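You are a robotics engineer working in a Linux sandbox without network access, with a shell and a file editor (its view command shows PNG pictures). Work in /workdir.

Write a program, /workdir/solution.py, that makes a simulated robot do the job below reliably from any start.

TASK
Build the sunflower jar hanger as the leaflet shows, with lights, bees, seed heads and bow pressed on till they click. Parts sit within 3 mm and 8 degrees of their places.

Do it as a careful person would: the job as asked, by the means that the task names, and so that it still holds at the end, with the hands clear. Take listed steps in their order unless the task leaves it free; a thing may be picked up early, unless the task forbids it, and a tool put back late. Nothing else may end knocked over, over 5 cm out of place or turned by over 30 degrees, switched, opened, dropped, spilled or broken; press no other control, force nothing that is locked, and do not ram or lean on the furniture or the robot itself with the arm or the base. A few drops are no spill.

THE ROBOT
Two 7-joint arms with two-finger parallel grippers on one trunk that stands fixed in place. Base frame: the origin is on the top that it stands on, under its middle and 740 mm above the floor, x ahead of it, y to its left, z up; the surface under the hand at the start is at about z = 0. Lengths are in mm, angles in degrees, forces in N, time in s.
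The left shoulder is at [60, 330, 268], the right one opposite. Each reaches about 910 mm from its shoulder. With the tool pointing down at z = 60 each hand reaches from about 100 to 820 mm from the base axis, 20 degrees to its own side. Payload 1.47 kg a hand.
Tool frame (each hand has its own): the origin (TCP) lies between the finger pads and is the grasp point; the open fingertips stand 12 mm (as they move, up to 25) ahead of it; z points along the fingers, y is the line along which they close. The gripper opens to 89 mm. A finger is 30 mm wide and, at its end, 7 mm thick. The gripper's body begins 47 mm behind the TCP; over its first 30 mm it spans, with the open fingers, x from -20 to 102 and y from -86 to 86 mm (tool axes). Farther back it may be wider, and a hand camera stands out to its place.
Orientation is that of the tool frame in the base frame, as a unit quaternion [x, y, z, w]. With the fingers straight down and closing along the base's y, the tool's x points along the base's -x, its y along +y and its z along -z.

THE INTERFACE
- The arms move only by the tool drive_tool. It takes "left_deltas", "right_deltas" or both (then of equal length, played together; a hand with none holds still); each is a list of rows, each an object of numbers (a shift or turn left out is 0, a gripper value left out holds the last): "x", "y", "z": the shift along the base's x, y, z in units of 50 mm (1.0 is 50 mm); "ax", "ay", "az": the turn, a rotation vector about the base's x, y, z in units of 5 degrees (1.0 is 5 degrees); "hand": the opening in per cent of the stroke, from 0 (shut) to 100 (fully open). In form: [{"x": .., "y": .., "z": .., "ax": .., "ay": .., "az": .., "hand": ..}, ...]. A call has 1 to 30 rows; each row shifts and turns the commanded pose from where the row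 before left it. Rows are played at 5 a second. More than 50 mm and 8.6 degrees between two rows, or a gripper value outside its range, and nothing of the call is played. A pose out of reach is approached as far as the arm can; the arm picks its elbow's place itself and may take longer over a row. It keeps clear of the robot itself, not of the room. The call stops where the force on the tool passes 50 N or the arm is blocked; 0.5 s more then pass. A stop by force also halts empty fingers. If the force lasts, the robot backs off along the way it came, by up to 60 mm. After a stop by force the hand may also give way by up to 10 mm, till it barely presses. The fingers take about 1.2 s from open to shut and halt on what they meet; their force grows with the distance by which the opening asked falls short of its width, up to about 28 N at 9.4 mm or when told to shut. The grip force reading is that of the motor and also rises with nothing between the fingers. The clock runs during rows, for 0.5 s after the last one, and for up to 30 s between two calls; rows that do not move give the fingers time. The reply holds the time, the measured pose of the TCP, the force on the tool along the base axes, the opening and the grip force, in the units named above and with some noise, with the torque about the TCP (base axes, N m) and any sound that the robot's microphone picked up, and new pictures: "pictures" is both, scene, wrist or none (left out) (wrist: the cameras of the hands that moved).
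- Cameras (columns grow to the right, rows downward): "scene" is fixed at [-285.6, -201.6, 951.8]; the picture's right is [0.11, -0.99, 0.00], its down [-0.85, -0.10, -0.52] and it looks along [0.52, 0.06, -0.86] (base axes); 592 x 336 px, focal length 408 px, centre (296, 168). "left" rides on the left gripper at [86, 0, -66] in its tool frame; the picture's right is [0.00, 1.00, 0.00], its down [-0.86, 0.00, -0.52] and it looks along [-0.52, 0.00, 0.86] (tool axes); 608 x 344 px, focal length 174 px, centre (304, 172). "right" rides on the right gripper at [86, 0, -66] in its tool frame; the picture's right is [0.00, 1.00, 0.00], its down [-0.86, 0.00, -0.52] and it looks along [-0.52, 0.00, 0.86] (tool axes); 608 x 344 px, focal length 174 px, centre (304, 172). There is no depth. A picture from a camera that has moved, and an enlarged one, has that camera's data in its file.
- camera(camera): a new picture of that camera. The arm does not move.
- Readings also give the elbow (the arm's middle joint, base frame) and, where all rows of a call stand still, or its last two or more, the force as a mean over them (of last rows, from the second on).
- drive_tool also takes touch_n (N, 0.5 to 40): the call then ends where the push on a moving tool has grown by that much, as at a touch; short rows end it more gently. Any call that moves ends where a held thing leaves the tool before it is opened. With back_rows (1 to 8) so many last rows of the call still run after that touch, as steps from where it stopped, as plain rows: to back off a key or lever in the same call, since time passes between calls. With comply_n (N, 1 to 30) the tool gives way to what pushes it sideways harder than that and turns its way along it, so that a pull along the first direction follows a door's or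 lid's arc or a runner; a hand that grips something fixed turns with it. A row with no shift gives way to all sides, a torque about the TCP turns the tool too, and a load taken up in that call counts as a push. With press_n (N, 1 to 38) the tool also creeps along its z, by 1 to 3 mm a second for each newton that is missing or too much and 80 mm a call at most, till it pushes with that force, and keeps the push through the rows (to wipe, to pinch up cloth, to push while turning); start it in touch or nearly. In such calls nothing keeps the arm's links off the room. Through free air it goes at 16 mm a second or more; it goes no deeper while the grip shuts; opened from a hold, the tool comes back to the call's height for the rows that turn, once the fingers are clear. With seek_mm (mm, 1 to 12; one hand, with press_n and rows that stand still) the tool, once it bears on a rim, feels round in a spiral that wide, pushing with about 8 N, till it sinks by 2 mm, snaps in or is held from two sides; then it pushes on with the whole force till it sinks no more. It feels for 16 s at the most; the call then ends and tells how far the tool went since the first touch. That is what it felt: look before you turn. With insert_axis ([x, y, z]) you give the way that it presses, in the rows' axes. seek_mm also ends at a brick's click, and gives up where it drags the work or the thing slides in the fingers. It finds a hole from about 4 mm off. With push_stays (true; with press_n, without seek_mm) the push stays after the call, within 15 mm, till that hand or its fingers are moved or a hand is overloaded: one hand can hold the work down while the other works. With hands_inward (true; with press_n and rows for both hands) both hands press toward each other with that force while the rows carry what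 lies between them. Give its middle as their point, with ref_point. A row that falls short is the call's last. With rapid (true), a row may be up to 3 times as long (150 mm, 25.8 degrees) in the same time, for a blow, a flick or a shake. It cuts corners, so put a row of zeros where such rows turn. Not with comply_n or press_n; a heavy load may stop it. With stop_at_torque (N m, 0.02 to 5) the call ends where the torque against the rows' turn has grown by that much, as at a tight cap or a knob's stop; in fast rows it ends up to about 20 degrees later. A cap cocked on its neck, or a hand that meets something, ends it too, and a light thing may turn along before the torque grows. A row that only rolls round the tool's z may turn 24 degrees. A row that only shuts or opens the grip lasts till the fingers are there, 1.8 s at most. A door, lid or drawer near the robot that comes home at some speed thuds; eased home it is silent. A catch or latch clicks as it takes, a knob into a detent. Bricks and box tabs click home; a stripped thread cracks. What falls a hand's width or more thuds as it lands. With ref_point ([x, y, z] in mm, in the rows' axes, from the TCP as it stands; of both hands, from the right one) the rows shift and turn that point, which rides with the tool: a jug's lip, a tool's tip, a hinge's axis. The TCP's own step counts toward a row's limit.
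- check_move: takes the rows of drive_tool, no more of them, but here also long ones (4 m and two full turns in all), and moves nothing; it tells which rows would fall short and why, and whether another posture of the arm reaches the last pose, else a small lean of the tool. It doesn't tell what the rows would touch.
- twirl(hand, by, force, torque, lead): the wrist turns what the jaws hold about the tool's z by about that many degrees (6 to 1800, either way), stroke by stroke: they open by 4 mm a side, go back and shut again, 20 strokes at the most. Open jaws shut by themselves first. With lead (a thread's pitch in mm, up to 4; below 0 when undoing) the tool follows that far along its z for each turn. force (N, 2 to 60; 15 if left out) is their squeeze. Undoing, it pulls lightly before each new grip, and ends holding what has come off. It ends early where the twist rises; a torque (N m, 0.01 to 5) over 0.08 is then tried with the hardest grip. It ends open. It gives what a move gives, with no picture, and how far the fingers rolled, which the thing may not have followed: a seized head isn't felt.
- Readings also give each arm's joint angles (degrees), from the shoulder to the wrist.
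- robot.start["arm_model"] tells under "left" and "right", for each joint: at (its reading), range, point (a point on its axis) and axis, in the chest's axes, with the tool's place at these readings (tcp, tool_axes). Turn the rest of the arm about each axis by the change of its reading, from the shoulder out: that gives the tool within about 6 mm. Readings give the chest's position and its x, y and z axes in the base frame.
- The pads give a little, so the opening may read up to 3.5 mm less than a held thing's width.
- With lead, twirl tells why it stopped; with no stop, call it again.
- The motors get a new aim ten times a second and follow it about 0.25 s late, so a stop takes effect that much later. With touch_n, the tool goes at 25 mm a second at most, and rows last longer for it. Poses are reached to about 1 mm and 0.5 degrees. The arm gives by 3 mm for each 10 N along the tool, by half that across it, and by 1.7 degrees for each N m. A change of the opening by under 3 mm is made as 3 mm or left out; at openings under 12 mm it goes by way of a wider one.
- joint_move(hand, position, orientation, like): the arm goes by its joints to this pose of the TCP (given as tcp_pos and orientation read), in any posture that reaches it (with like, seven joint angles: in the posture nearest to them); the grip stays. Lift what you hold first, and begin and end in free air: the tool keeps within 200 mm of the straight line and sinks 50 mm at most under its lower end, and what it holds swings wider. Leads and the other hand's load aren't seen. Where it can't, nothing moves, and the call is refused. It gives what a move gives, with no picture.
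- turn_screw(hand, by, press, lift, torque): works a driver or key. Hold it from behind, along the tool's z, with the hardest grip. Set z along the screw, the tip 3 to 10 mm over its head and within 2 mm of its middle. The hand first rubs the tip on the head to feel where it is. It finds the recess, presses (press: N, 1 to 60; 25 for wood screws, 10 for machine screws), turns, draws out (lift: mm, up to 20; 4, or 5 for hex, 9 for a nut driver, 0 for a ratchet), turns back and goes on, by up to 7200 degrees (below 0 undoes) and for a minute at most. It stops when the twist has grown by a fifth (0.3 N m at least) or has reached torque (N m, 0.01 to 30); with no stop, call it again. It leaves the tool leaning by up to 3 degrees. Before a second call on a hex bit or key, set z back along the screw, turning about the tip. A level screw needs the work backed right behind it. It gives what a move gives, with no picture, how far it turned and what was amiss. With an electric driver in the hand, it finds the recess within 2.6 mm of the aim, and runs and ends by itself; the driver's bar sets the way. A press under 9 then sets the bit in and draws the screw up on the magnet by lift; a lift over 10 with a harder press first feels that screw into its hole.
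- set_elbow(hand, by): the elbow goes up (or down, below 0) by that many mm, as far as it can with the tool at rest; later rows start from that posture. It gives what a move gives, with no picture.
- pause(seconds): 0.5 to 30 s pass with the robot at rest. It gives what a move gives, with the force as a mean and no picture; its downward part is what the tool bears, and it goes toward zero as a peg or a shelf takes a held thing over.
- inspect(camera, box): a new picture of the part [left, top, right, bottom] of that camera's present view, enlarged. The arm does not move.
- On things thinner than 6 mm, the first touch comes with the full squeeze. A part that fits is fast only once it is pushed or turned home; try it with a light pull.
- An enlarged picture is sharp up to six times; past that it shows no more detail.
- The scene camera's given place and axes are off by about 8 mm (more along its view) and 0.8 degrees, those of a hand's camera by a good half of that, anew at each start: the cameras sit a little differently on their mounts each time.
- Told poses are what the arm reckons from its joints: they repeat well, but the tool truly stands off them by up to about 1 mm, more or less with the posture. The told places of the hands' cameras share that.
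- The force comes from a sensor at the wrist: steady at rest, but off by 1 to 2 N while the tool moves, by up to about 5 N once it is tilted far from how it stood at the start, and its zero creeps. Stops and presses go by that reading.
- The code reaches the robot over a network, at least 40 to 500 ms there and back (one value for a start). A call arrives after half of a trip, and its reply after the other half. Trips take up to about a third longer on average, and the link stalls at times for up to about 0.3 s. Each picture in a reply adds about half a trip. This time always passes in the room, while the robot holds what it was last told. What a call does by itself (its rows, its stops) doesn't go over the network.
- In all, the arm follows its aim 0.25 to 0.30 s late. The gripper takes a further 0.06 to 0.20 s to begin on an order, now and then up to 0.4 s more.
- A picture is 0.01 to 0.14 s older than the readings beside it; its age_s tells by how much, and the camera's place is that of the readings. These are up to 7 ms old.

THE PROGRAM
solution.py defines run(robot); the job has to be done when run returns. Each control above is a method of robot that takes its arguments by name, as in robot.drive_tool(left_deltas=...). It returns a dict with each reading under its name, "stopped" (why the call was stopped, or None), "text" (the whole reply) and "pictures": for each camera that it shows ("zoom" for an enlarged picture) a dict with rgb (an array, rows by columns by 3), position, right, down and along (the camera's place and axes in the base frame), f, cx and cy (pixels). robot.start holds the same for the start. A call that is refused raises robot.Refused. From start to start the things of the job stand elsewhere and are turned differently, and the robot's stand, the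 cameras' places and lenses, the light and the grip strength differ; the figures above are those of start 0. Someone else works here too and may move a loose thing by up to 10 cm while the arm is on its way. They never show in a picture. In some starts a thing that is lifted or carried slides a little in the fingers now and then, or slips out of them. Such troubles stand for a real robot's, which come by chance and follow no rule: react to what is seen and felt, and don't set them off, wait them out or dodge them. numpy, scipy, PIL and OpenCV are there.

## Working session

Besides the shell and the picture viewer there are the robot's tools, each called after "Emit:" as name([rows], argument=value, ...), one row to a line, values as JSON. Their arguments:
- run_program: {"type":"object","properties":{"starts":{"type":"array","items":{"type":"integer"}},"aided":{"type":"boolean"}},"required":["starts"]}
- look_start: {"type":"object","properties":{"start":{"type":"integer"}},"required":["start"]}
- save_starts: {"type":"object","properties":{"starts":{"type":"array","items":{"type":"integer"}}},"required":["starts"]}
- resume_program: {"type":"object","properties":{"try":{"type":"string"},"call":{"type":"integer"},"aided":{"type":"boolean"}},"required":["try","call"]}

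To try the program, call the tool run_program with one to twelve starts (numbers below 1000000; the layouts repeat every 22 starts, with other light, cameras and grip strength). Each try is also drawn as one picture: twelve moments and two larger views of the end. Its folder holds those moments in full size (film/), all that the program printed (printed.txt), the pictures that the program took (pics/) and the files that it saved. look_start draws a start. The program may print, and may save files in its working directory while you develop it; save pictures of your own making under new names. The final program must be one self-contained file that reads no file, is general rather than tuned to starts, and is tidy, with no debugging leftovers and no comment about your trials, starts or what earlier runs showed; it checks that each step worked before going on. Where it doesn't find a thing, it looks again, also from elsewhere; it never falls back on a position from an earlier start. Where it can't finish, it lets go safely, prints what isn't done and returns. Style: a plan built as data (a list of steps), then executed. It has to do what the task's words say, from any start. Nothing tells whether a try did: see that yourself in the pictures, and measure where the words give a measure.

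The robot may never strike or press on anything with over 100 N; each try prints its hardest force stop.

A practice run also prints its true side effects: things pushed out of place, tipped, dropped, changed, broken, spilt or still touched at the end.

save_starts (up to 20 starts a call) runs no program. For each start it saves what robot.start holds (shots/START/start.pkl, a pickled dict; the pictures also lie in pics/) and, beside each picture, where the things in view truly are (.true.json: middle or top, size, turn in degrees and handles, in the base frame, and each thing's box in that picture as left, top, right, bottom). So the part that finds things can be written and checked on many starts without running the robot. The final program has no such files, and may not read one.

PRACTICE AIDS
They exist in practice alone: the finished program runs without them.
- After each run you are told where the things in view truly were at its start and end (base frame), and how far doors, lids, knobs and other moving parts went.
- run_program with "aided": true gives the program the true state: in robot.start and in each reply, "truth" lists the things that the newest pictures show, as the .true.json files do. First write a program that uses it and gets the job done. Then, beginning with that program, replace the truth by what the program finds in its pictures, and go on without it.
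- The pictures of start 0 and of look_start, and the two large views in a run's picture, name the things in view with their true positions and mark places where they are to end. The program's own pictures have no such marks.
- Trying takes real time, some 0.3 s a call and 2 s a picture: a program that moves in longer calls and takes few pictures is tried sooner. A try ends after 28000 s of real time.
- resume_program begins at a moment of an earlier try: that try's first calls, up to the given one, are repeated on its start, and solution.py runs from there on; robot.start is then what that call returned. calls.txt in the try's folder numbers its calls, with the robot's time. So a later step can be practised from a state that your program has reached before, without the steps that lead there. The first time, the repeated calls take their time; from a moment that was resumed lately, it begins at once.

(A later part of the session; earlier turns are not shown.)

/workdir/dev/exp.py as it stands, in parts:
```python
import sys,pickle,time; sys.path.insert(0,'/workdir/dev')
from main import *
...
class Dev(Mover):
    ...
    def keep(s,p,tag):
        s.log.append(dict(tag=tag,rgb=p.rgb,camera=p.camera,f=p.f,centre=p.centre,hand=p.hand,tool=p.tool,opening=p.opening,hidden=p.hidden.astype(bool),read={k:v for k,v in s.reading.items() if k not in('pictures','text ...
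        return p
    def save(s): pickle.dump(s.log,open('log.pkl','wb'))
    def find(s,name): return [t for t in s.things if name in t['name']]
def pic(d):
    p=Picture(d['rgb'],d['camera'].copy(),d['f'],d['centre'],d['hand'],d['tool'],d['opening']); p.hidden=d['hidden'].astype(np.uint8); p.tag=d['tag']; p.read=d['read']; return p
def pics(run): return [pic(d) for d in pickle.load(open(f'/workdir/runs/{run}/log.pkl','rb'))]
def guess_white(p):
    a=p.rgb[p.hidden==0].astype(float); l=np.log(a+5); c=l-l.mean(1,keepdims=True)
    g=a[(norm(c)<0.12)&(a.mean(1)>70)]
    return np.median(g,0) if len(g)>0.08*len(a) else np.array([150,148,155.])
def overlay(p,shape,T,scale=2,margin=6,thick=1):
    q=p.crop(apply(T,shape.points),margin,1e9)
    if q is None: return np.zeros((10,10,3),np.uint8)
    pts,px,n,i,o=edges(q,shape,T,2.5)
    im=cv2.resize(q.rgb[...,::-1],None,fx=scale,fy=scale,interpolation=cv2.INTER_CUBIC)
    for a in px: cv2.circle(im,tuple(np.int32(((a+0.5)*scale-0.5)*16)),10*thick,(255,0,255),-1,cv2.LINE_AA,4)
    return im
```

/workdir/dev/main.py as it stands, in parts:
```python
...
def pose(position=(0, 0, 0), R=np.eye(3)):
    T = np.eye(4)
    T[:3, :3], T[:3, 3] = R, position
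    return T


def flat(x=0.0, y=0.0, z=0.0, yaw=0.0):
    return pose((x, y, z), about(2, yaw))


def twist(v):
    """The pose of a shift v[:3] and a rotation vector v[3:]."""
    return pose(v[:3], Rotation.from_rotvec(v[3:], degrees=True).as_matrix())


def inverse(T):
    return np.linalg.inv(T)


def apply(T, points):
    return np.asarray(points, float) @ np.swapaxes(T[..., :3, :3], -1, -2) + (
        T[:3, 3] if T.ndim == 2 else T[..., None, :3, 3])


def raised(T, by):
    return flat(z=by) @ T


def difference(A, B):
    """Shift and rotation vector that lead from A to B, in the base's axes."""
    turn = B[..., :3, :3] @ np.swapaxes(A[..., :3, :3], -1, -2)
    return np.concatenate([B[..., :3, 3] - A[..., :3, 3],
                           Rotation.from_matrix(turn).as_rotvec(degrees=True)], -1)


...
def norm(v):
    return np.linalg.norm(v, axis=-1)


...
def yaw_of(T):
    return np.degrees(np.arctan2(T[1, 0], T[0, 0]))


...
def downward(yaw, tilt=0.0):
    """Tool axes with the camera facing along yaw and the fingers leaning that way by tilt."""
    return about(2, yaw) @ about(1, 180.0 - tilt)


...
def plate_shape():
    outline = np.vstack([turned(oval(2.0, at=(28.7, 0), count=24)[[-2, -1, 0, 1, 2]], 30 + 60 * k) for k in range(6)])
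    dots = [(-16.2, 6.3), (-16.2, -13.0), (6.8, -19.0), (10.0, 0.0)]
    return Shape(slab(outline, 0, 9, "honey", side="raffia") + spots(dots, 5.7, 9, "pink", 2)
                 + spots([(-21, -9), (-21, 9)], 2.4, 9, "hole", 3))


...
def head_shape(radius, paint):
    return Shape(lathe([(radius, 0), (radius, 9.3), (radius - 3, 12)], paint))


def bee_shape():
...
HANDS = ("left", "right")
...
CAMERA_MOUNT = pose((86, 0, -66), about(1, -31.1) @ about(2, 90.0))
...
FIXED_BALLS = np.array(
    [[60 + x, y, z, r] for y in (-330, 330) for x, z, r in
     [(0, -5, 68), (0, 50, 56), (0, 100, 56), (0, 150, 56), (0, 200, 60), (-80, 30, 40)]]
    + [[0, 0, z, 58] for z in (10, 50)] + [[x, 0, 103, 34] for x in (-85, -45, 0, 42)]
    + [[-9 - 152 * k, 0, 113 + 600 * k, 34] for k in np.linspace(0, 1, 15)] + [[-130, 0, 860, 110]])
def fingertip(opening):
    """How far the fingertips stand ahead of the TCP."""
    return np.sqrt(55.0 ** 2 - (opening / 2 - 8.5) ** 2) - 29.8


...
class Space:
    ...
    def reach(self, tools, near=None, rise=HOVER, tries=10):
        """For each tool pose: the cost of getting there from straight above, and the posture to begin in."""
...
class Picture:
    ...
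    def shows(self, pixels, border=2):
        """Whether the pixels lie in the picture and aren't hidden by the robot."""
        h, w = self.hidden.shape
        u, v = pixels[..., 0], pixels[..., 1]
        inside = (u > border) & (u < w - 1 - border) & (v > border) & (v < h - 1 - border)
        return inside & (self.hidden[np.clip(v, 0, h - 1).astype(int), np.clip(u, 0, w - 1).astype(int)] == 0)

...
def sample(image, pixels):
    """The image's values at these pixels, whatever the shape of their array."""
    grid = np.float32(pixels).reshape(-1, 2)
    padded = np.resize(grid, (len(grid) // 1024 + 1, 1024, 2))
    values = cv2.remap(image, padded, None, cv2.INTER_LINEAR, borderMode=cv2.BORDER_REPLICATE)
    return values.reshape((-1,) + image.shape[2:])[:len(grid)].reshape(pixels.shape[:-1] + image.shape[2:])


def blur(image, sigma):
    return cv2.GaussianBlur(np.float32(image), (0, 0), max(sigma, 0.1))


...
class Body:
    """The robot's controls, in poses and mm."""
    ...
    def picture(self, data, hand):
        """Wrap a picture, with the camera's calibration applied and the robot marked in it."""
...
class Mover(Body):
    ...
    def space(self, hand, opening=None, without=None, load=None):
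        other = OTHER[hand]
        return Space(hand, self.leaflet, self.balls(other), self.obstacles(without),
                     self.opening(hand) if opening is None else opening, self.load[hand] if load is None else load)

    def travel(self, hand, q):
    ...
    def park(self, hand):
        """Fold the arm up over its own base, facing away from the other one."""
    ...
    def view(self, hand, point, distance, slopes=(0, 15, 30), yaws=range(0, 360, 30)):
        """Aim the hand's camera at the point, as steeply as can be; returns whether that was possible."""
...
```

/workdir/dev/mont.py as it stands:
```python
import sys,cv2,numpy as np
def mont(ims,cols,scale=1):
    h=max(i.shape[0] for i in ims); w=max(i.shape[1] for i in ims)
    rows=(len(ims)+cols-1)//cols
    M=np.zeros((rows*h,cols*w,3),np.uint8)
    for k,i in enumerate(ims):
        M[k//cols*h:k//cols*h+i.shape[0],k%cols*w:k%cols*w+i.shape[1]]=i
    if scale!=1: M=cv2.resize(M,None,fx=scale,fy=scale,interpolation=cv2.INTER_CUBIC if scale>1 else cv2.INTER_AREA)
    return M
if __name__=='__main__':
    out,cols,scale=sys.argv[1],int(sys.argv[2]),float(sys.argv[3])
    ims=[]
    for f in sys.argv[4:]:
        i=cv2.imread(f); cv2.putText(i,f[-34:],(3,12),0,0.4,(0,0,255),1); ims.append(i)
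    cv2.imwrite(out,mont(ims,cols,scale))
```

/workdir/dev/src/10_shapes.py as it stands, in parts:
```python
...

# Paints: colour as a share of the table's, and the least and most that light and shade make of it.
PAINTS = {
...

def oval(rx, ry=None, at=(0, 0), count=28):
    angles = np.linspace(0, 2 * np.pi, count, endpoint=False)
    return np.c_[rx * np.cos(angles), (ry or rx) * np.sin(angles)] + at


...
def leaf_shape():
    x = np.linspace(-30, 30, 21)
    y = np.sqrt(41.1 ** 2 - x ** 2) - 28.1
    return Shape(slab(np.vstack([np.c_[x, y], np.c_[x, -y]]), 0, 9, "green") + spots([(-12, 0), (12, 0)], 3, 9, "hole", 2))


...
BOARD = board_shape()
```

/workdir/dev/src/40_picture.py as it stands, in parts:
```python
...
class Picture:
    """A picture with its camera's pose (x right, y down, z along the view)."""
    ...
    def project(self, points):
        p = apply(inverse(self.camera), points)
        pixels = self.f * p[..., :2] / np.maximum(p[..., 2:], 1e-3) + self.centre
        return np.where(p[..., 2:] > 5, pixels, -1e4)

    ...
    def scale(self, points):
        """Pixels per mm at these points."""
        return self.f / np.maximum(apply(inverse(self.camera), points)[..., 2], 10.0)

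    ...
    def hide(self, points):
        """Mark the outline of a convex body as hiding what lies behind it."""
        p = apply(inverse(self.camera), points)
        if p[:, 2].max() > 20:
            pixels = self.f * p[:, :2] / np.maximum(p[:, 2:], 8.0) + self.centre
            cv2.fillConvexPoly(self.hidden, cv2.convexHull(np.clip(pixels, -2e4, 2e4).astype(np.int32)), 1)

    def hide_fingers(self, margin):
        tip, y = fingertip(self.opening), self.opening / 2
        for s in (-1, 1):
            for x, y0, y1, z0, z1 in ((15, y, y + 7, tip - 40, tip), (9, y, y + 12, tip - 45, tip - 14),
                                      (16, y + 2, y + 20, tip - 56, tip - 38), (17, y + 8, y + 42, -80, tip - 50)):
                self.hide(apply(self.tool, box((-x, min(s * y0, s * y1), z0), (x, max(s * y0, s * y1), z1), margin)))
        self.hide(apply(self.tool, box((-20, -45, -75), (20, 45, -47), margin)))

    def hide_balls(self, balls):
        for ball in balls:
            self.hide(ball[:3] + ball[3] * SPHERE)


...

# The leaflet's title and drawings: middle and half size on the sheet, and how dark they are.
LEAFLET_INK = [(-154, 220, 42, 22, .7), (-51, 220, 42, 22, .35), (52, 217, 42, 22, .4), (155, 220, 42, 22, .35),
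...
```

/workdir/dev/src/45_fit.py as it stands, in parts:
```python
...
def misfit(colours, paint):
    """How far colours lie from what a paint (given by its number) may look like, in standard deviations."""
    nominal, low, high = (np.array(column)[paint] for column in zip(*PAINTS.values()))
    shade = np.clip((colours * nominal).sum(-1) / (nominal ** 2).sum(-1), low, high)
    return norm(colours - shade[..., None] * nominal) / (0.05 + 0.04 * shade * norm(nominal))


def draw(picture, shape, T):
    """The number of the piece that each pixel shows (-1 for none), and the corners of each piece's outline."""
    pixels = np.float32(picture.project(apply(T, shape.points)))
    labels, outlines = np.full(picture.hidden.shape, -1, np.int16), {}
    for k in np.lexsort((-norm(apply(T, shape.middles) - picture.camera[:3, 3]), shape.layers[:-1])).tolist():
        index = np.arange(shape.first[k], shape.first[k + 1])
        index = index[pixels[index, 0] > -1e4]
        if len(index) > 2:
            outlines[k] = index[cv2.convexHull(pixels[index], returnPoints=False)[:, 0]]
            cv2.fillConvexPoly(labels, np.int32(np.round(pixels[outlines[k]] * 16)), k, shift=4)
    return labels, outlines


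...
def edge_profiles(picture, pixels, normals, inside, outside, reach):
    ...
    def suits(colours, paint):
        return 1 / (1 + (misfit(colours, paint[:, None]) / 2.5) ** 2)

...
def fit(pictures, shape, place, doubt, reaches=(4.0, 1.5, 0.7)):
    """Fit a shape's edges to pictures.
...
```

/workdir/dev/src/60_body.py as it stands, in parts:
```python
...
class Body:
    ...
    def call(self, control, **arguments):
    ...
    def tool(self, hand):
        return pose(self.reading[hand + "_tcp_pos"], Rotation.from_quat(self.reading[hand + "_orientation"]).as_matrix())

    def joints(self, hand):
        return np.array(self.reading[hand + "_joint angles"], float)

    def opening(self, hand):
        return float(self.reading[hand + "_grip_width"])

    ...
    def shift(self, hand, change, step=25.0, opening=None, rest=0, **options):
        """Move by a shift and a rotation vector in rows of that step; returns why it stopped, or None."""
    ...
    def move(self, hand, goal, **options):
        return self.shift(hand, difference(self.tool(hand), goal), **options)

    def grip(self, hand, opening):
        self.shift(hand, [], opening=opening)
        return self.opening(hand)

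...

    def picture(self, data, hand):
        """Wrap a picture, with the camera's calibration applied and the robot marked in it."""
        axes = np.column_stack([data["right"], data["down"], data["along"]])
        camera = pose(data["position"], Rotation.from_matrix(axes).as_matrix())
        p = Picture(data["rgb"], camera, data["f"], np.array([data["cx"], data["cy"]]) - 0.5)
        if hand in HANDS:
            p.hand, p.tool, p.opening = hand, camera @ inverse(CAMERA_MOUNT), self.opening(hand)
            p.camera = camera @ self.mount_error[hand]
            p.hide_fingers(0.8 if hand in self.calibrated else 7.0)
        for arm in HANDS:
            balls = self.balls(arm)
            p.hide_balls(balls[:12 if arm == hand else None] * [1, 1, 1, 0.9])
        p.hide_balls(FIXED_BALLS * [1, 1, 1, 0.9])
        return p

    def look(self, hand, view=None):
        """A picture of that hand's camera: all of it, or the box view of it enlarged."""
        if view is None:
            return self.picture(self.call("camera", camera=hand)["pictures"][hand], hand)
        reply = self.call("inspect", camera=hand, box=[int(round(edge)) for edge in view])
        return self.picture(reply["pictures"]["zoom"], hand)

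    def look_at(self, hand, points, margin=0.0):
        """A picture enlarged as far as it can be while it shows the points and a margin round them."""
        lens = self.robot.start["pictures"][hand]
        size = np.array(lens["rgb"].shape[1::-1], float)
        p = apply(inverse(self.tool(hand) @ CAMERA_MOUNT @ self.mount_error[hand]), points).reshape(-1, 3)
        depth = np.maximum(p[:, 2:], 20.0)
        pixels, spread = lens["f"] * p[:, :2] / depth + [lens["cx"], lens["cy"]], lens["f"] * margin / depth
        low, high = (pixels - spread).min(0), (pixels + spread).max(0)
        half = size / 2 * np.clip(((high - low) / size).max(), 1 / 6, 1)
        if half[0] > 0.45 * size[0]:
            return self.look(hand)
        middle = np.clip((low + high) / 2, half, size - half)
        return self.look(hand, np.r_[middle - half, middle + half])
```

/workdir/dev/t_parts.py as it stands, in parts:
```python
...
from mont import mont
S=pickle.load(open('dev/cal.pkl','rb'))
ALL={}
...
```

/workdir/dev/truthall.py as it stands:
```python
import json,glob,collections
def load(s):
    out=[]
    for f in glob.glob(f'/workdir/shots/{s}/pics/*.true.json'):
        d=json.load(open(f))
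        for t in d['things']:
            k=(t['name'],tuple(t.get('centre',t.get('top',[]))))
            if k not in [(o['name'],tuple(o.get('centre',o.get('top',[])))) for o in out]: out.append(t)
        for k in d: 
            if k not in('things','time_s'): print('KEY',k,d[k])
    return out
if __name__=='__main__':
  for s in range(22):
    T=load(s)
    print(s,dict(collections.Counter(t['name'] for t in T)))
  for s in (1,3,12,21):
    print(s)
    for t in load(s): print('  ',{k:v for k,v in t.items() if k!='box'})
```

View /workdir/v/a.png

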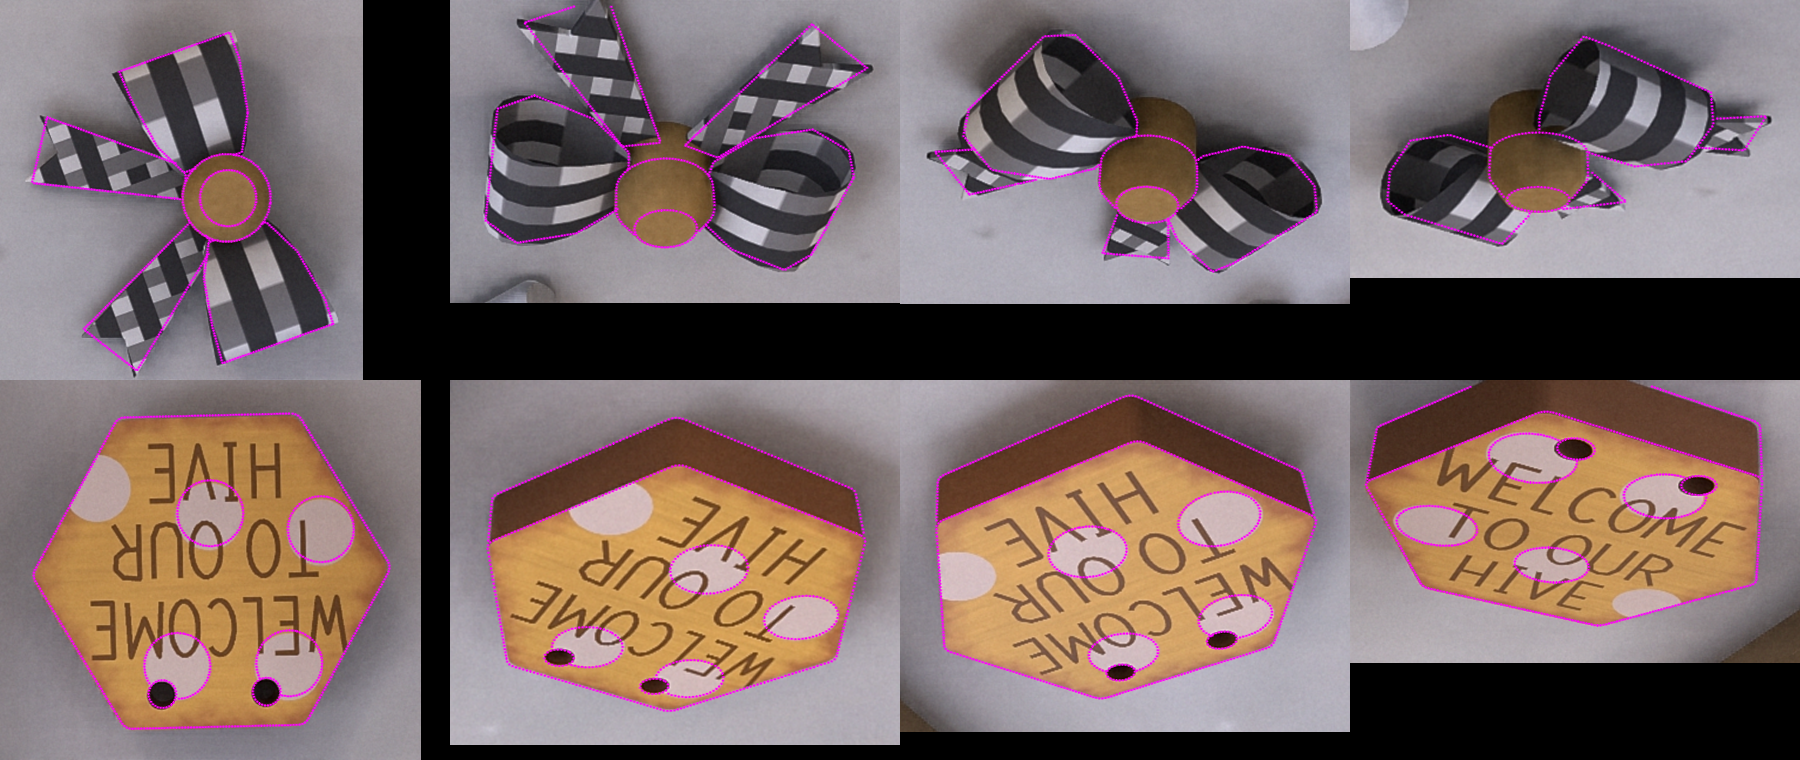

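```bash
cd /workdir; python3 - <<'E'
import sys; sys.path.insert(0,'dev')
from exp import *
for p in pics('007_start1')[::4]:
    w=guess_white(p); print(p.hand,p.tag,round(p.f),w,(w/w.mean()).round(3).tolist())
for s in range(22):
    st=pickle.load(open(f'shots/{s}/start.pkl','rb'))
    class R: start=st
    b=Body(R); o=[]
    for h in HANDS:
        p=b.picture(st['pictures'][h],h); a=p.rgb[p.hidden==0]; w=np.median(a,0); o.append((w.mean().round().item(),(w/w.mean()).round(2).tolist(),p.rgb.shape,round(p.f,1)))
    print(s,o)
E
```

```text
left board 174 [155. 152. 162.] [0.991, 0.972, 1.036]
left board 746 [150. 148. 155.] [0.993, 0.98, 1.026]
left board 611 [179. 176. 188.] [0.989, 0.972, 1.039]
left board 827 [199. 199. 216.] [0.972, 0.972, 1.055]
left board 582 [162. 159. 167.] [0.996, 0.977, 1.027]
left board 881 [189. 187. 199.] [0.986, 0.976, 1.038]
left bee 1048 [184. 179. 186.] [1.005, 0.978, 1.016]
left peg light 1033 [189. 183. 190.] [1.009, 0.977, 1.014]
left bow 815 [161. 157. 165.] [1.0, 0.975, 1.025]
left welcome plate 856 [166. 159. 163.] [1.02, 0.977, 1.002]
left bow 735 [164. 160. 169.] [0.998, 0.974, 1.028]
left rack 277 [166. 159. 164.] [1.018, 0.975, 1.006]
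left raffia band 346 [162. 157. 166.] [1.002, 0.971, 1.027]
right board 768 [150. 148. 155.] [0.993, 0.98, 1.026]
right board 768 [164. 160. 171.] [0.994, 0.97, 1.036]
right board 619 [150. 148. 155.] [0.993, 0.98, 1.026]
right board 174 [172. 167. 179.] [0.996, 0.967, 1.037]
right board 631 [152. 147. 157.] [1.0, 0.967, 1.033]
right board 802 [159. 154. 163.] [1.002, 0.971, 1.027]
right board 479 [161. 155. 165.] [1.004, 0.967, 1.029]
right wooden leaf 999 [163. 158. 168.] [1.0, 0.969, 1.031]
right brown 1033 [167. 162. 174.] [0.996, 0.966, 1.038]
right large yellow petal ring 450 [142. 137. 146.] [1.002, 0.967, 1.031]
0 [(124.0, [1.01, 0.98, 1.01], (344, 608, 3), 174.2), (153.0, [0.99, 0.96, 1.05], (344, 608, 3), 174.2)]
1 [(159.0, [1.03, 0.96, 1.01], (344, 608, 3), 174.2), (157.0, [1.01, 0.97, 1.03], (344, 608, 3), 174.2)]
2 [(154.0, [1.02, 0.96, 1.02], (344, 608, 3), 174.2), (148.0, [0.98, 0.99, 1.03], (344, 608, 3), 174.2)]
3 [(139.0, [1.0, 0.98, 1.02], (344, 608, 3), 174.2), (172.0, [0.97, 0.97, 1.06], (344, 608, 3), 174.2)]
4 [(127.0, [0.97, 0.97, 1.06], (344, 608, 3), 174.2), (142.0, [0.97, 0.97, 1.07], (344, 608, 3), 174.2)]
5 [(156.0, [1.07, 0.96, 0.97], (344, 608, 3), 174.2), (149.0, [1.01, 0.97, 1.02], (344, 608, 3), 174.2)]
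6 [(155.0, [1.04, 0.97, 0.99], (344, 608, 3), 174.2), (151.0, [1.01, 0.97, 1.03], (344, 608, 3), 174.2)]
7 [(163.0, [1.01, 0.96, 1.03], (344, 608, 3), 174.2), (163.0, [1.0, 0.97, 1.02], (344, 608, 3), 174.2)]
8 [(195.0, [1.02, 0.95, 1.02], (344, 608, 3), 174.2), (149.0, [1.01, 0.97, 1.02], (344, 608, 3), 174.2)]
9 [(141.0, [1.0, 0.96, 1.05], (344, 608, 3), 174.2), (141.0, [1.0, 0.97, 1.03], (344, 608, 3), 174.2)]
10 [(135.0, [1.01, 0.97, 1.01], (344, 608, 3), 174.2), (144.0, [1.0, 0.97, 1.03], (344, 608, 3), 174.2)]
11 [(160.0, [1.03, 0.97, 1.0], (344, 608, 3), 174.2), (147.0, [0.98, 0.97, 1.05], (344, 608, 3), 174.2)]
12 [(149.0, [1.04, 0.97, 0.98], (344, 608, 3), 174.2), (127.0, [1.01, 0.98, 1.01], (344, 608, 3), 174.2)]
13 [(142.0, [1.07, 0.96, 0.97], (344, 608, 3), 174.2), (163.0, [1.02, 0.98, 1.0], (344, 608, 3), 174.2)]
14 [(137.0, [0.99, 0.96, 1.05], (344, 608, 3), 174.2), (155.0, [1.05, 0.96, 1.0], (344, 608, 3), 174.2)]
15 [(157.0, [1.02, 0.96, 1.01], (344, 608, 3), 174.2), (148.0, [1.03, 0.97, 1.0], (344, 608, 3), 174.2)]
16 [(160.0, [1.01, 0.97, 1.02], (344, 608, 3), 174.2), (138.0, [1.0, 0.98, 1.02], (344, 608, 3), 174.2)]
17 [(148.0, [1.04, 0.96, 1.0], (344, 608, 3), 174.2), (152.0, [1.02, 0.98, 1.01], (344, 608, 3), 174.2)]
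18 [(151.0, [1.04, 0.97, 0.99], (344, 608, 3), 174.2), (145.0, [1.01, 0.97, 1.02], (344, 608, 3), 174.2)]
19 [(148.0, [1.04, 0.96, 1.0], (344, 608, 3), 174.2), (152.0, [1.05, 0.97, 0.99], (344, 608, 3), 174.2)]
20 [(147.0, [1.04, 0.97, 0.99], (344, 608, 3), 174.2), (138.0, [0.99, 0.96, 1.04], (344, 608, 3), 174.2)]
21 [(160.0, [1.02, 0.97, 1.01], (344, 608, 3), 174.2), (151.0, [1.08, 0.95, 0.97], (344, 608, 3), 174.2)]
```

```bash
cd /workdir; python3 - <<'E'
p='/workdir/dev/src/60_body.py'; s=open(p).read()
a=s.index('    def picture(self, data, hand):')
s=s[:a]+'''    def picture(self, data, hand):
        """Wrap a whole picture, with the camera's calibration applied and the robot marked in it."""
        axes = np.column_stack([data["right"], data["down"], data["along"]])
        camera = pose(data["position"], Rotation.from_matrix(axes).as_matrix())
        p = Picture(data["rgb"], camera, data["f"], np.array([data["cx"], data["cy"]]) - 0.5)
        if hand in HANDS:
            p.hand, p.tool, p.opening = hand, camera @ inverse(CAMERA_MOUNT), self.opening(hand)
            p.camera = camera @ self.mount_error[hand]
            p.hide_fingers(1.0 if hand in self.calibrated else 7.0)
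        for arm in HANDS:
            balls = self.balls(arm)
            p.hide_balls(balls[:12 if arm == hand else None] * [1, 1, 1, 0.85])
        p.hide_balls(FIXED_BALLS * [1, 1, 1, 0.8])
        colours = p.rgb[::2, ::2][p.hidden[::2, ::2] == 0]
        grey = colours[greyish(colours / np.array([153.0, 146.0, 152.0]), 0.13)]
        p.white = np.median(grey, 0) if len(grey) > 500 else np.array([153.0, 146.0, 152.0])
        return p

    def look(self, hand):
        return self.picture(self.call("camera", camera=hand)["pictures"][hand], hand)

    def enlarge(self, whole, points=None, margin=0.0, zoom=6.0, tiles=1):
        """The part of the present view round the points, pieced together from enlarged pictures."""
        size = np.array(whole.hidden.shape[::-1])
        low, high = np.zeros(2), size
        if points is not None:
            pixels, spread = whole.project(points), margin * whole.scale(points)[:, None]
            ahead = pixels[:, 0] > -1e4
            if not ahead.any():
                return whole
            low = np.clip((pixels - spread)[ahead].min(0), 0, size - 8)
            high = np.clip((pixels + spread)[ahead].max(0), low + 8, size)
        zoom = min(zoom, tiles / ((high - low) / size).max())
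        if zoom < 1.3:
            return whole
        tile = np.ceil(size / zoom - 1e-6).astype(int)
        count = np.minimum(np.ceil((high - low) / tile - 1e-6), tiles).astype(int)
        span = np.minimum(count * tile, size)
        corner = np.clip(np.round((low + high - span) / 2), 0, size - span).astype(int)
        k = (size / tile).min()
        part = np.s_[corner[1]:corner[1] + span[1], corner[0]:corner[0] + span[0]]
        rgb, hidden = (cv2.resize(a[part], None, fx=k, fy=k) for a in (whole.rgb, whole.hidden))
        result = replace(whole, rgb=rgb.copy(), hidden=hidden, f=whole.f * k, centre=(whole.centre - corner + 0.5) * k - 0.5)
        for index in np.ndindex(*count):
            start = corner + np.minimum(index * tile, span - tile)
            if whole.hidden[start[1]:start[1] + tile[1], start[0]:start[0] + tile[0]].mean() > 0.95:
                continue
            data = self.call("inspect", camera=whole.hand, box=np.r_[start, start + tile].tolist())["pictures"]["zoom"]
            factor = result.f / data["f"]
            warp = np.c_[factor * np.eye(2), result.centre - factor * (np.array([data["cx"], data["cy"]]) - 0.5)]
            piece = cv2.warpAffine(data["rgb"], warp, rgb.shape[1::-1], flags=cv2.INTER_CUBIC, borderMode=cv2.BORDER_REPLICATE)
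            inside = cv2.warpAffine(np.ones_like(data["rgb"][..., 0]), warp, rgb.shape[1::-1], flags=cv2.INTER_NEAREST)
            gain = np.array(cv2.mean(rgb, inside)[:3]) / np.maximum(cv2.mean(piece, inside)[:3], 1)
            cv2.copyTo(cv2.transform(piece, np.diag(gain)), inside, result.rgb)
        return result
'''
open(p,'w').write(s)
p='/workdir/dev/src/40_picture.py'; s=open(p).read()
s=s.replace('''# The leaflet's title''','''def greyish(colours, within):
    """Whether colours, as shares of the table's, may be the table."""
    shade = colours.mean(-1)
    return (norm(colours - shade[..., None]) < within * shade) & (shade > 0.5)


# The leaflet's title''')
open(p,'w').write(s)
p='/workdir/dev/src/10_shapes.py'; s=open(p).read()
a=s.index('# Paints:'); b=s.index('def oval')
s=s[:a]+'''# Paints: colour as a share of the table's, the least and most that light and shade make of it, and its scatter.
PAINTS = {
    "table": (1.0, 1.0, 1.0, 0.5, 1.5, 0.045), "white": (1.16, 1.17, 1.19, 0.5, 1.2, 0.06),
    "black": (0.29, 0.28, 0.29, 0.3, 1.4, 0.07), "check": (0.5, 0.5, 0.5, 0.2, 1.5, 0.07),
    "hole": (0.25, 0.25, 0.25, 0.0, 1.4, 0.12), "blue": (0.69, 0.92, 1.0, 0.3, 1.25, 0.07),
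    "green": (0.44, 0.65, 0.39, 0.25, 1.4, 0.06), "red": (0.72, 0.29, 0.32, 0.3, 1.4, 0.07),
    "brown": (0.56, 0.36, 0.27, 0.3, 1.3, 0.06), "raffia": (0.72, 0.49, 0.35, 0.4, 1.4, 0.06),
    "orange": (1.2, 0.7, 0.25, 0.4, 1.2, 0.09), "yellow": (1.14, 0.95, 0.29, 0.4, 1.3, 0.08),
    "honey": (1.3, 1.0, 0.54, 0.6, 1.2, 0.1), "pink": (1.31, 1.21, 1.15, 0.65, 1.15, 0.08),
    "ochre": (1.09, 0.84, 0.27, 0.45, 1.25, 0.1), "gold": (0.91, 0.72, 0.44, 0.45, 1.25, 0.07),
    "cream": (1.2, 1.1, 0.8, 0.55, 1.2, 0.08), "wood": (1.0, 0.86, 0.68, 0.45, 1.3, 0.07),
    "brass": (0.55, 0.52, 0.25, 0.4, 1.6, 0.12)}
PALETTE = np.array(list(PAINTS.values()), np.float32)


'''+s[b:]
open(p,'w').write(s)
p='/workdir/dev/src/45_fit.py'; s=open(p).read()
a=s.index('    nominal, low, high ='); b=s.index('def draw')
s=s[:a]+'''    nominal, (low, high, scatter) = PALETTE[paint, :3], np.moveaxis(PALETTE[paint, 3:], -1, 0)
    shade = np.clip((colours * nominal).sum(-1) / (nominal ** 2).sum(-1), low, high)
    return norm(colours - shade[..., None] * nominal) / scatter


'''+s[b:]
s=s.replace("(misfit(colours, paint[:, None]) / 2.5) ** 2","(misfit(colours, paint[:, None]) / 3.5) ** 2")
open(p,'w').write(s)
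p='/workdir/dev/exp.py'; s=open(p).read()
s=s.replace("opening=p.opening,hidden","opening=p.opening,white=p.white,hidden").replace("p.tag=d['tag'];","p.white=d.get('white'); p.tag=d['tag'];")
open(p,'w').write(s)
E
python3 dev/build.py; python3 dev/t_cal.py
cat > dev/exp2.py <<'E'
from exp import *
def thing(n,x,y,size,yaw=0): return dict(name=n,centre=[x,y,size[2]/2],size=size,yaw=yaw)
EXTRA=[thing('bow',265.5,154,[60,60,15],169),thing('red',295.4,-511.1,[36,36,12]),thing('brown',424.4,-445.6,[28,28,12]),thing('bee',446.3,31.6,[32,19,15],202),thing('bee',450,-9,[32,19,15]),thing('rack',383,160,[40,180,16])]
class Lab(Dev):
    def __init__(s,robot):
        super().__init__(robot,1,EXTRA); s.B={}; s.n=0
    def say(s,h,tag=''):
        r=s.reading; print('   ',tag,'t',r['t'],np.array(r[h+'_tcp_pos']),'F',r[h+'_wrist_force'],'T',r[h+'_torque'],'w',r[h+'_grip_width'],r[h+'_grip_force'],[l for l in r['text'].split('\n') if not l.startswith(('left_','right_','chest','t:','truth','true')) and len(l)<400])
    def calibrate(s,h,views):
        B=flat(286,-204,0,-93.8); V=[]
        for yaw,slope in views:
            if s.view(h,apply(B,[0,0,12]),230,[slope],[yaw]):
                w=s.keep(s.look(h),'cal'); V.append(s.keep(s.enlarge(w,apply(B,BOARD.points[::9]),8,4,2),'calz'))
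        def place(x,p): return p.camera@inverse(twist(x[:6]))@inverse(p.camera)@B@flat(x[6],x[7],x[9],x[8])
        x,found=fit(V,BOARD,place,[5,5,5,1,1,1,20,20,5,0.5],(12,6,3,1.5,0.7,0.7))
        print('cal',h,x,found); s.mount_error[h]=twist(x[:6]); s.calibrated.add(h); s.B[h]=B@flat(x[6],x[7],x[9],x[8])
    def dump(s): pickle.dump((s.mount_error,s.B),open('/workdir/dev/lab.pkl','wb'))
    def restore(s): s.mount_error,s.B=pickle.load(open('/workdir/dev/lab.pkl','rb')); s.calibrated=set(HANDS)
    def shot(s,p,sh,T,tag):
        s.n+=1; s.keep(p,tag); im=overlay(p,sh,T,1,25,1); cv2.imwrite('o%02d_%s.png'%(s.n,tag),im)
    def measure(s,h,sh,T,doubt,reaches,tag,margin=10):
        w=s.look(h); z=s.enlarge(w,apply(T,sh.points),margin)
        x,f=fit([z],sh,lambda x,p:T@twist(x),doubt,reaches); T=T@twist(x); print('  ',tag,x,'found %.2f'%f); s.shot(z,sh,T,tag); s.wide=w
        return T
    def exact(s,h,goal,n=3,tol=0.2,**k):
        for i in range(n):
            st=s.move(h,goal,**k); e=difference(goal,s.tool(h)); print('     err',e,st)
            if st or norm(e[:3])<tol: break
    def pick(s,h,t,sh,yaws,width,tip,T=None,target=None,centre=(0,0),turns=(0,)):
        T=flat(*t['centre'][:2],0,t['yaw']) if T is None else T
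        Gs=[pose([*centre,tip+fingertip(width)],downward(y)) for y in yaws]
        c,q=s.space(h,width+12,t).reach([T@G for G in Gs],s.joints(h))
        if target is not None: c=c+np.min([s.space(h,width+6,t).reach([raised(target@flat(yaw=a)@G,16) for G in Gs])[0] for a in turns],0)
        print('pick',t['name'],c); k=np.argmin(c); G=Gs[k]
        s.travel(h,q[k]); s.grip(h,max(width+14,60))
        T=s.measure(h,sh,T,[5,5,.5,.2,.2,8],(6,3,1.5,0.7),'table'); T=flat(*T[:3,3],yaw_of(T))
        s.move(h,raised(T@G,22),opening=width+12); s.exact(h,T@G,2,0.4,step=8,touch_n=4); s.say(h,'down')
        s.grip(h,0); s.say(h,'shut')
        T=s.measure(h,sh,T,[2,2,1,2,2,4],(3,1.5,0.7),'gripped'); H=inverse(s.tool(h))@T; print('   nominal->gripped',difference(inverse(G),H))
        s.things.remove(t); s.shift(h,[0,0,60]); s.say(h,'up')
        T=s.measure(h,sh,s.tool(h)@H,[2,2,2,4,4,4],(3,1.5,0.7),'lifted')
        s.load[h]=np.c_[apply(H,sh.points[::25]),np.full(len(sh.points[::25]),3.)]
        return inverse(s.tool(h))@T
    def bring(s,h,sh,H,place,above,turns=(0,)):
        goals=[raised(s.B[h]@place@flat(yaw=a)@inverse(H),above+5) for a in turns]
        c,q=s.space(h).reach(goals,s.joints(h),rise=40); k=np.argmin(c); print('bring',c)
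        s.travel(h,q[k]); s.move(h,raised(goals[k],10))
        T=s.measure(h,sh,s.tool(h)@H,[2,2,2,4,4,4],(3,1.5,0.7),'above'); H=inverse(s.tool(h))@T
        w=s.wide; w.hide(apply(T,sh.points)); B=s.B[h]
        z=s.enlarge(w,apply(B@place,[[0,0,0]]),70,3)
        for V in ([w],[z],[w,z]):
            x,f=fit(V,BOARD,lambda x,p:B@twist(x),[3,3,1,.1,.1,1],(3,1.5,0.7)); print('   board',x,'%.2f'%f,'target',apply(B@twist(x)@place,[0,0,0]))
        s.B[h]=B@twist(x); s.shot(z,BOARD,s.B[h],'board')
        return s.B[h]@place@flat(yaw=turns[k])@inverse(H),H
    def leave(s,h,sh,H,seat,width):
        s.grip(h,width+8); s.say(h,'open'); s.load[h]=None; s.shift(h,[0,0,50],step=15)
        s.measure(h,sh,seat@H,[2,2,4,4,4,4],(5,3,1.5,0.7),'seated')
E
cat > solution.py <<'E'
import sys; sys.path.insert(0,'/workdir/dev')
from exp2 import *
def run(robot):
    d=Lab(robot)
    try:
        d.park('right'); d.calibrate('left',[(-20,25),(-130,25),(-70,10)]); d.park('left')
        h='right'; d.calibrate(h,[(20,25),(130,25),(70,0)]); d.dump()
        sh=leaf_shape(); place=flat(68,64,12,20)
        H=d.pick(h,d.find('leaf')[1],sh,[0,180],26,1.8)
        seat,H=d.bring(h,sh,H,place,9,(0,180))
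        d.exact(h,raised(seat,15),1); d.exact(h,raised(seat,11),3)
        for z in (8,6,3,0,-1,-2):
            d.exact(h,raised(seat,z),1,step=1.5,touch_n=5); d.say(h,z)
        d.leave(h,sh,H,seat,26)
    finally: d.save()
E
```

```text
[-0.58 -1.26  3.61 -0.06 -0.12  0.27 -0.11  0.01 -0.1  -0.46] 0.7105558 [ 273.3  -219.2    -0.46] -131.6013389036029 2.0825209617614746
[-1.79 -2.81  2.07 -0.02 -0.05  0.18 -1.07  0.41  0.26  0.56] 0.7640609 [ 286.74 -204.54    0.56] -93.73912422383441 0.8274617195129395
[-4.68  4.39  0.9   0.12 -0.42  0.09 -1.65 -0.77  0.14 -0.88] 0.7377665 [ 285.61 -203.88   -0.88] -93.85895004677008 1.0758979320526123
```

Emit:
run_program(starts=[1], aided=true)

```text
start 1: the program crashed; ended at 68 s after 58 calls; force stops 0; side effects: jar leaf is still touched; picture: runs/008_start1/film.png
truly, at the start (base frame, mm): jar shaped board middle [287.0, -195.0, 27.0], turned -94.0 degrees; wooden leaf middle [579.0, -492.0, 5.0], turned 87.0 degrees; wooden leaf middle [360.0, -567.0, 5.0], turned 175.0 degrees; wooden leaf middle [607.0, -681.0, 5.0], turned -30.0 degrees; large orange petal ring middle [190.0, -546.0, 6.0], turned -101.0 degrees; large yellow petal ring middle [470.0, -547.0, 6.0], turned -93.0 degrees; small orange petal ring middle [327.0, -694.0, 6.0], turned 91.0 degrees; small yellow petal ring middle [679.0, -507.0, 6.0], turned 163.0 degrees; raffia band middle [266.0, 64.0, 6.0], turned -93.0 degrees; welcome plate middle [457.0, 156.0, 5.0], turned -179.0 degrees; peg light middle [453.0, 276.0, 6.0], turned 34.0 degrees; peg light middle [209.0, 100.0, 6.0], turned 100.0 degrees; peg light middle [524.0, 230.0, 6.0], turned 59.0 degrees; peg light middle [573.0, 127.0, 6.0], turned 148.0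 degrees; peg light middle [317.0, 209.0, 6.0], turned 116.0 degrees; resin bee middle [578.0, 215.0, 7.0], turned -160.0 degrees
truly, at the end (base frame, mm): jar shaped board middle [287.0, -195.0, 27.0], turned -94.0 degrees; wooden leaf middle [579.0, -492.0, 5.0], turned 87.0 degrees; wooden leaf middle [380.0, -384.0, 1127.0], turned -144.0 degrees; wooden leaf middle [607.0, -681.0, 5.0], turned -30.0 degrees; large yellow petal ring middle [470.0, -547.0, 6.0], turned -93.0 degrees; small yellow petal ring middle [679.0, -507.0, 6.0], turned 163.0 degrees; raffia band middle [266.0, 64.0, 6.0], turned -93.0 degrees; welcome plate middle [457.0, 156.0, 5.0], turned -179.0 degrees; peg light middle [453.0, 276.0, 6.0], turned 34.0 degrees; peg light middle [209.0, 100.0, 6.0], turned 100.0 degrees; peg light middle [524.0, 230.0, 6.0], turned 59.0 degrees; peg light middle [573.0, 127.0, 6.0], turned 148.0 degrees; peg light middle [317.0, 209.0, 6.0], turned 116.0 degrees; resin bee middle [578.0, 215.0, 7.0], turned -160.0 degrees; resin bee middle [446.0, 32.0, 7.0], turned 21.0 degrees; resin bee middle [451.0, -13.0, 7.0], turned 177.0 degrees
cal left [-2.12 -2.56  1.48 -0.03  0.07 -0.13  0.38  0.94  0.42  1.21] 0.72996205
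cal right [-4.18  3.85  1.1   0.08 -0.56  0.6   0.23 -0.28 -0.57 -1.13] 0.71643853
pick wooden leaf [1.28 0.5 ]
   table [ 1.16 -0.72 -1.26 -0.01 -0.1  -0.27] found 0.91
     err [ 0.39 -0.82  0.24  0.34 -0.13 -0.23] None
     err [ 0.29  0.38  0.14 -0.23  0.01 -0.23] None
    down t 57.1 [ 359.2 -565.8   25.7] F [0.2, -0.4, 0.2] T [0.06, 0.02, 0.0] w 38.1 0.1 ["right joints allow a turn about the tool's z of: [30.0, -330.0]"]
    shut t 58.7 [ 359.2 -565.7   25.8] F [0.1, -0.2, 0.3] T [0.04, 0.01, 0.01] w 25.9 27.9 ["right joints allow a turn about the tool's z of: [30.0, -330.0]"]
   gripped [-1.05 -0.49 -0.84 -0.48  0.09 -0.19] found 0.91
   nominal->gripped [-0.75  0.1   1.08 -0.7   0.04 -0.04]
    up t 60.7 [ 358.7 -565.7   85.5] F [-0.1, -0.1, -0.2] T [0.02, -0.02, 0.0] w 25.9 27.3 ["right joints allow a turn about the tool's z of: [20.0, -320.0]"]
   lifted [-0.5  -0.29 -0.53  0.01  0.37 -0.02] found 0.94
bring [inf inf]
Traceback (most recent call last):
  File "solution.py", line 10, in run
    seat,H=d.bring(h,sh,H,place,9,(0,180))
           ~~~~~~~^^^^^^^^^^^^^^^^^^^^^^^^
  File "/workdir/dev/exp2.py", line 47, in bring
    s.travel(h,q[k]); s.move(h,raised(goals[k],10))
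    ~~~~~~~~^^^^^^^^
  File "/workdir/dev/main.py", line 942, in travel
    stopped = self.swing(hand, leg)
  File "/workdir/dev/main.py", line 858, in swing
    return self.call("joint_move", hand=hand, position=T[:3, 3].tolist(), like=q.tolist(),
           ~~~~~~~~~^^^^^^^^^^^^^^^^^^^^^^^^^^^^^^^^^^^^^^^^^^^^^^^^^^^^^^^^^^^^^^^^^^^^^^
  File "/workdir/dev/main.py", line 814, in call
    raise Trouble(f"{control} was refused: {refusal}") from None
main.Trouble: joint_move was refused: it found no way there; nothing moved
```

```bash
cd /workdir; python3 dev/mont.py v/a.png 3 1 runs/008_start1/o0*.png; python3 - <<'E'
import sys; sys.path.insert(0,'dev')
from exp import *
P=pics('008_start1'); sh=leaf_shape()
T0=flat(359.2,-566,-1.2,175)
for p in P[-3:]:
    T=T0 if p.tag!='lifted' else p.tool@inverse(P[-2].tool)@T0
    for dz in (-1,0,1):
        T1=raised(T,dz); x,f=fit([p],sh,lambda x,p:T1@twist(x),[3,3,3,3,3,4],(3,1.5,.7,.7,.7)); T1=T1@twist(x)
        print(p.tag,T1[:3,3],(inverse(p.camera)@T1)[:3,3],x[3:],f)
E
```

```text
table [ 359.53 -566.14   -2.5 ] [  7.16  -8.83 176.46] [-0.51  0.12 -0.37] 0.9149762
table [ 359.52 -566.14   -2.47] [  7.16  -8.83 176.43] [-0.51  0.1  -0.37] 0.91488403
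table [ 359.49 -566.14   -2.42] [  7.16  -8.83 176.37] [-0.49  0.06 -0.37] 0.91500777
gripped [ 360.23 -565.79   -2.33] [  6.07  23.5  124.69] [-0.54  0.29 -0.47] 0.90905327
gripped [ 360.21 -565.79   -2.3 ] [  6.07  23.49 124.65] [-0.54  0.27 -0.47] 0.90902174
gripped [ 360.18 -565.79   -2.28] [  6.07  23.48 124.62] [-0.53  0.25 -0.47] 0.908854
lifted [ 360.03 -565.54   57.07] [  6.05  23.56 125.11] [-0.43  0.44 -0.48] 0.9420268
lifted [ 360.01 -565.54   57.1 ] [  6.05  23.55 125.08] [-0.44  0.42 -0.48] 0.9419979
lifted [ 359.99 -565.53   57.12] [  6.05  23.54 125.05] [-0.43  0.4  -0.48] 0.9417245
```

View /workdir/v/a.png

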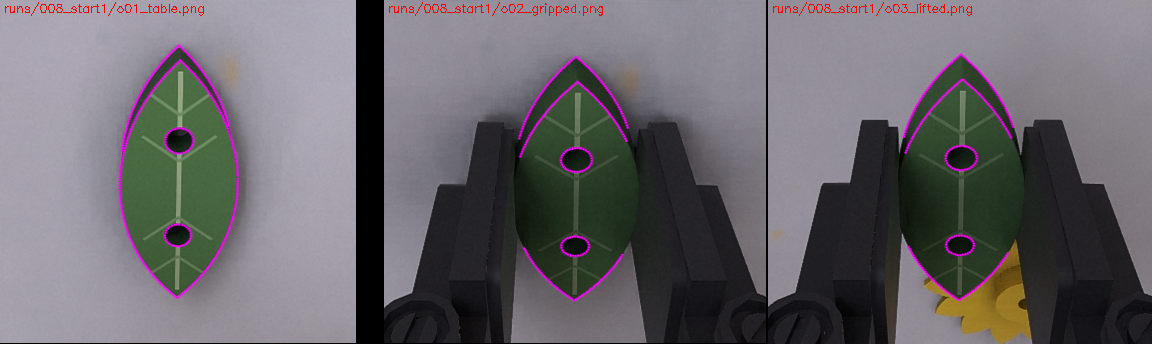

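```bash
cd /workdir; cat > dev/t_bias.py <<'E'
import sys; sys.path.insert(0,'dev')
from exp import *
import main
P=pics('008_start1'); sh=leaf_shape()
S=pickle.load(open('dev/cal.pkl','rb')); R=S[2][0]; L=S[1][0]
T0=flat(359.2,-566,-1.2,175)
def make(g):
  def edge_profiles(picture, pixels, normals, inside, outside, reach):
    steps = np.arange(-reach - 3, reach + 4)
    line = pixels[:, None] + steps[:, None] * normals[:, None]
    colours = sample(picture.colours, line)
    lin=sample(blur((picture.rgb/picture.white)**g,0.7),line)
    step = norm(lin[:, 2:] - lin[:, :-2])
    before, here, after = step[:, 1:-3], step[:, 2:-2], step[:, 3:-1]
    places = steps[3:-3] + np.clip(0.5 * (before - after) / np.minimum(before - 2 * here + after, -1e-6), -0.5, 0.5)
    inner, outer = colours[:, 1:-5], colours[:, 5:-1]
    c=norm(colours[:,4:-2]-colours[:,2:-4])/(0.4+norm(colours[:,3:-3]))
    def suits(colours, paint): return 1 / (1 + (misfit(colours, paint[:, None]) / 3.5) ** 2)
    beyond = np.where(outside[:, None] < 0, 1.2 - 0.6 * suits(outer, inside), 0.3 + 0.7 * suits(outer, outside))
    worth = c ** 2 / (c ** 2 + 0.05 ** 2) * suits(inner, inside) * np.minimum(beyond, 1)
    return places, worth * (here >= before) * (here > after) * picture.shows(line[:, 3:-3])
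  return edge_profiles
for g in (0,1,1.5,2.2):
    if g: main.edge_profiles=make(g)
    o=[]
    for p in P[-3:]:
        T=T0 if p.tag!='lifted' else p.tool@inverse(P[-2].tool)@T0
        x,f=fit([p],sh,lambda x,p:T@twist(x),[3,3,3,3,3,4],(3,1.5,.7,.7,.7)); T1=T@twist(x)
        o.append((inverse(p.camera)@T1)[2,3])
    for V,s,T in (([p for p in R if 'red' in p.tag],head_shape(18,'red'),flat(295.5,-511.1,-0.5)),([p for p in R if 'brown' in p.tag],head_shape(14,'brown'),flat(424.3,-445.6,-0.5)),([p for p in R if 'leaf' in p.tag],sh,flat(359.3,-566.1,-0.87,-5)),([p for p in L if p.tag=='bee'],bee_shape(),flat(446.4,31.6,0.56,202)),([p for p in L if 'plate' in p.tag],plate_shape(),flat(456.5,155.4,0.56,91))):
        x,f=fit(V,s,lambda x,p:T@twist(x),[3,3,3,.3,.3,4],(3,1.5,.7,.7)); T=T@twist(x); e=[]
        for p in V:
            x,f=fit([p],s,lambda x,p:T@twist(x),[3,3,3,.3,.3,4],(.7,.7)); e.append(round(float((inverse(p.camera)@(T@twist(x)-T))[2,3]),1))
        o.append(e)
    print(g,np.array(o[:3]),o[3:])
E
python3 dev/t_bias.py
```

```text
0 [176.43 124.65 125.08] [[0.7, 1.2, 0.3], [0.3, 1.2, 0.2], [-0.1, 1.7, 1.6], [-0.1, 1.2, 1.0, 0.5], [0.4, 1.0, 0.5, 0.6]]
1 [175.98 124.4  124.63] [[0.4, 0.9, -0.1], [-0.1, 0.7, -0.2], [-0.3, 1.4, 1.2], [-0.1, 0.9, 0.8, 0.2], [0.4, 0.8, 0.4, 0.5]]
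1.5 [175.89 124.36 124.6 ] [[0.3, 0.7, -0.2], [-0.2, 0.6, -0.2], [-0.3, 1.4, 1.1], [-0.2, 0.8, 0.7, 0.1], [0.4, 0.8, 0.3, 0.5]]
2.2 [175.77 124.3  124.54] [[0.1, 0.6, -0.3], [-0.3, 0.5, -0.3], [-0.4, 1.4, 1.1], [-0.2, 0.7, 0.6, -0.1], [0.5, 0.7, 0.3, 0.5]]
```

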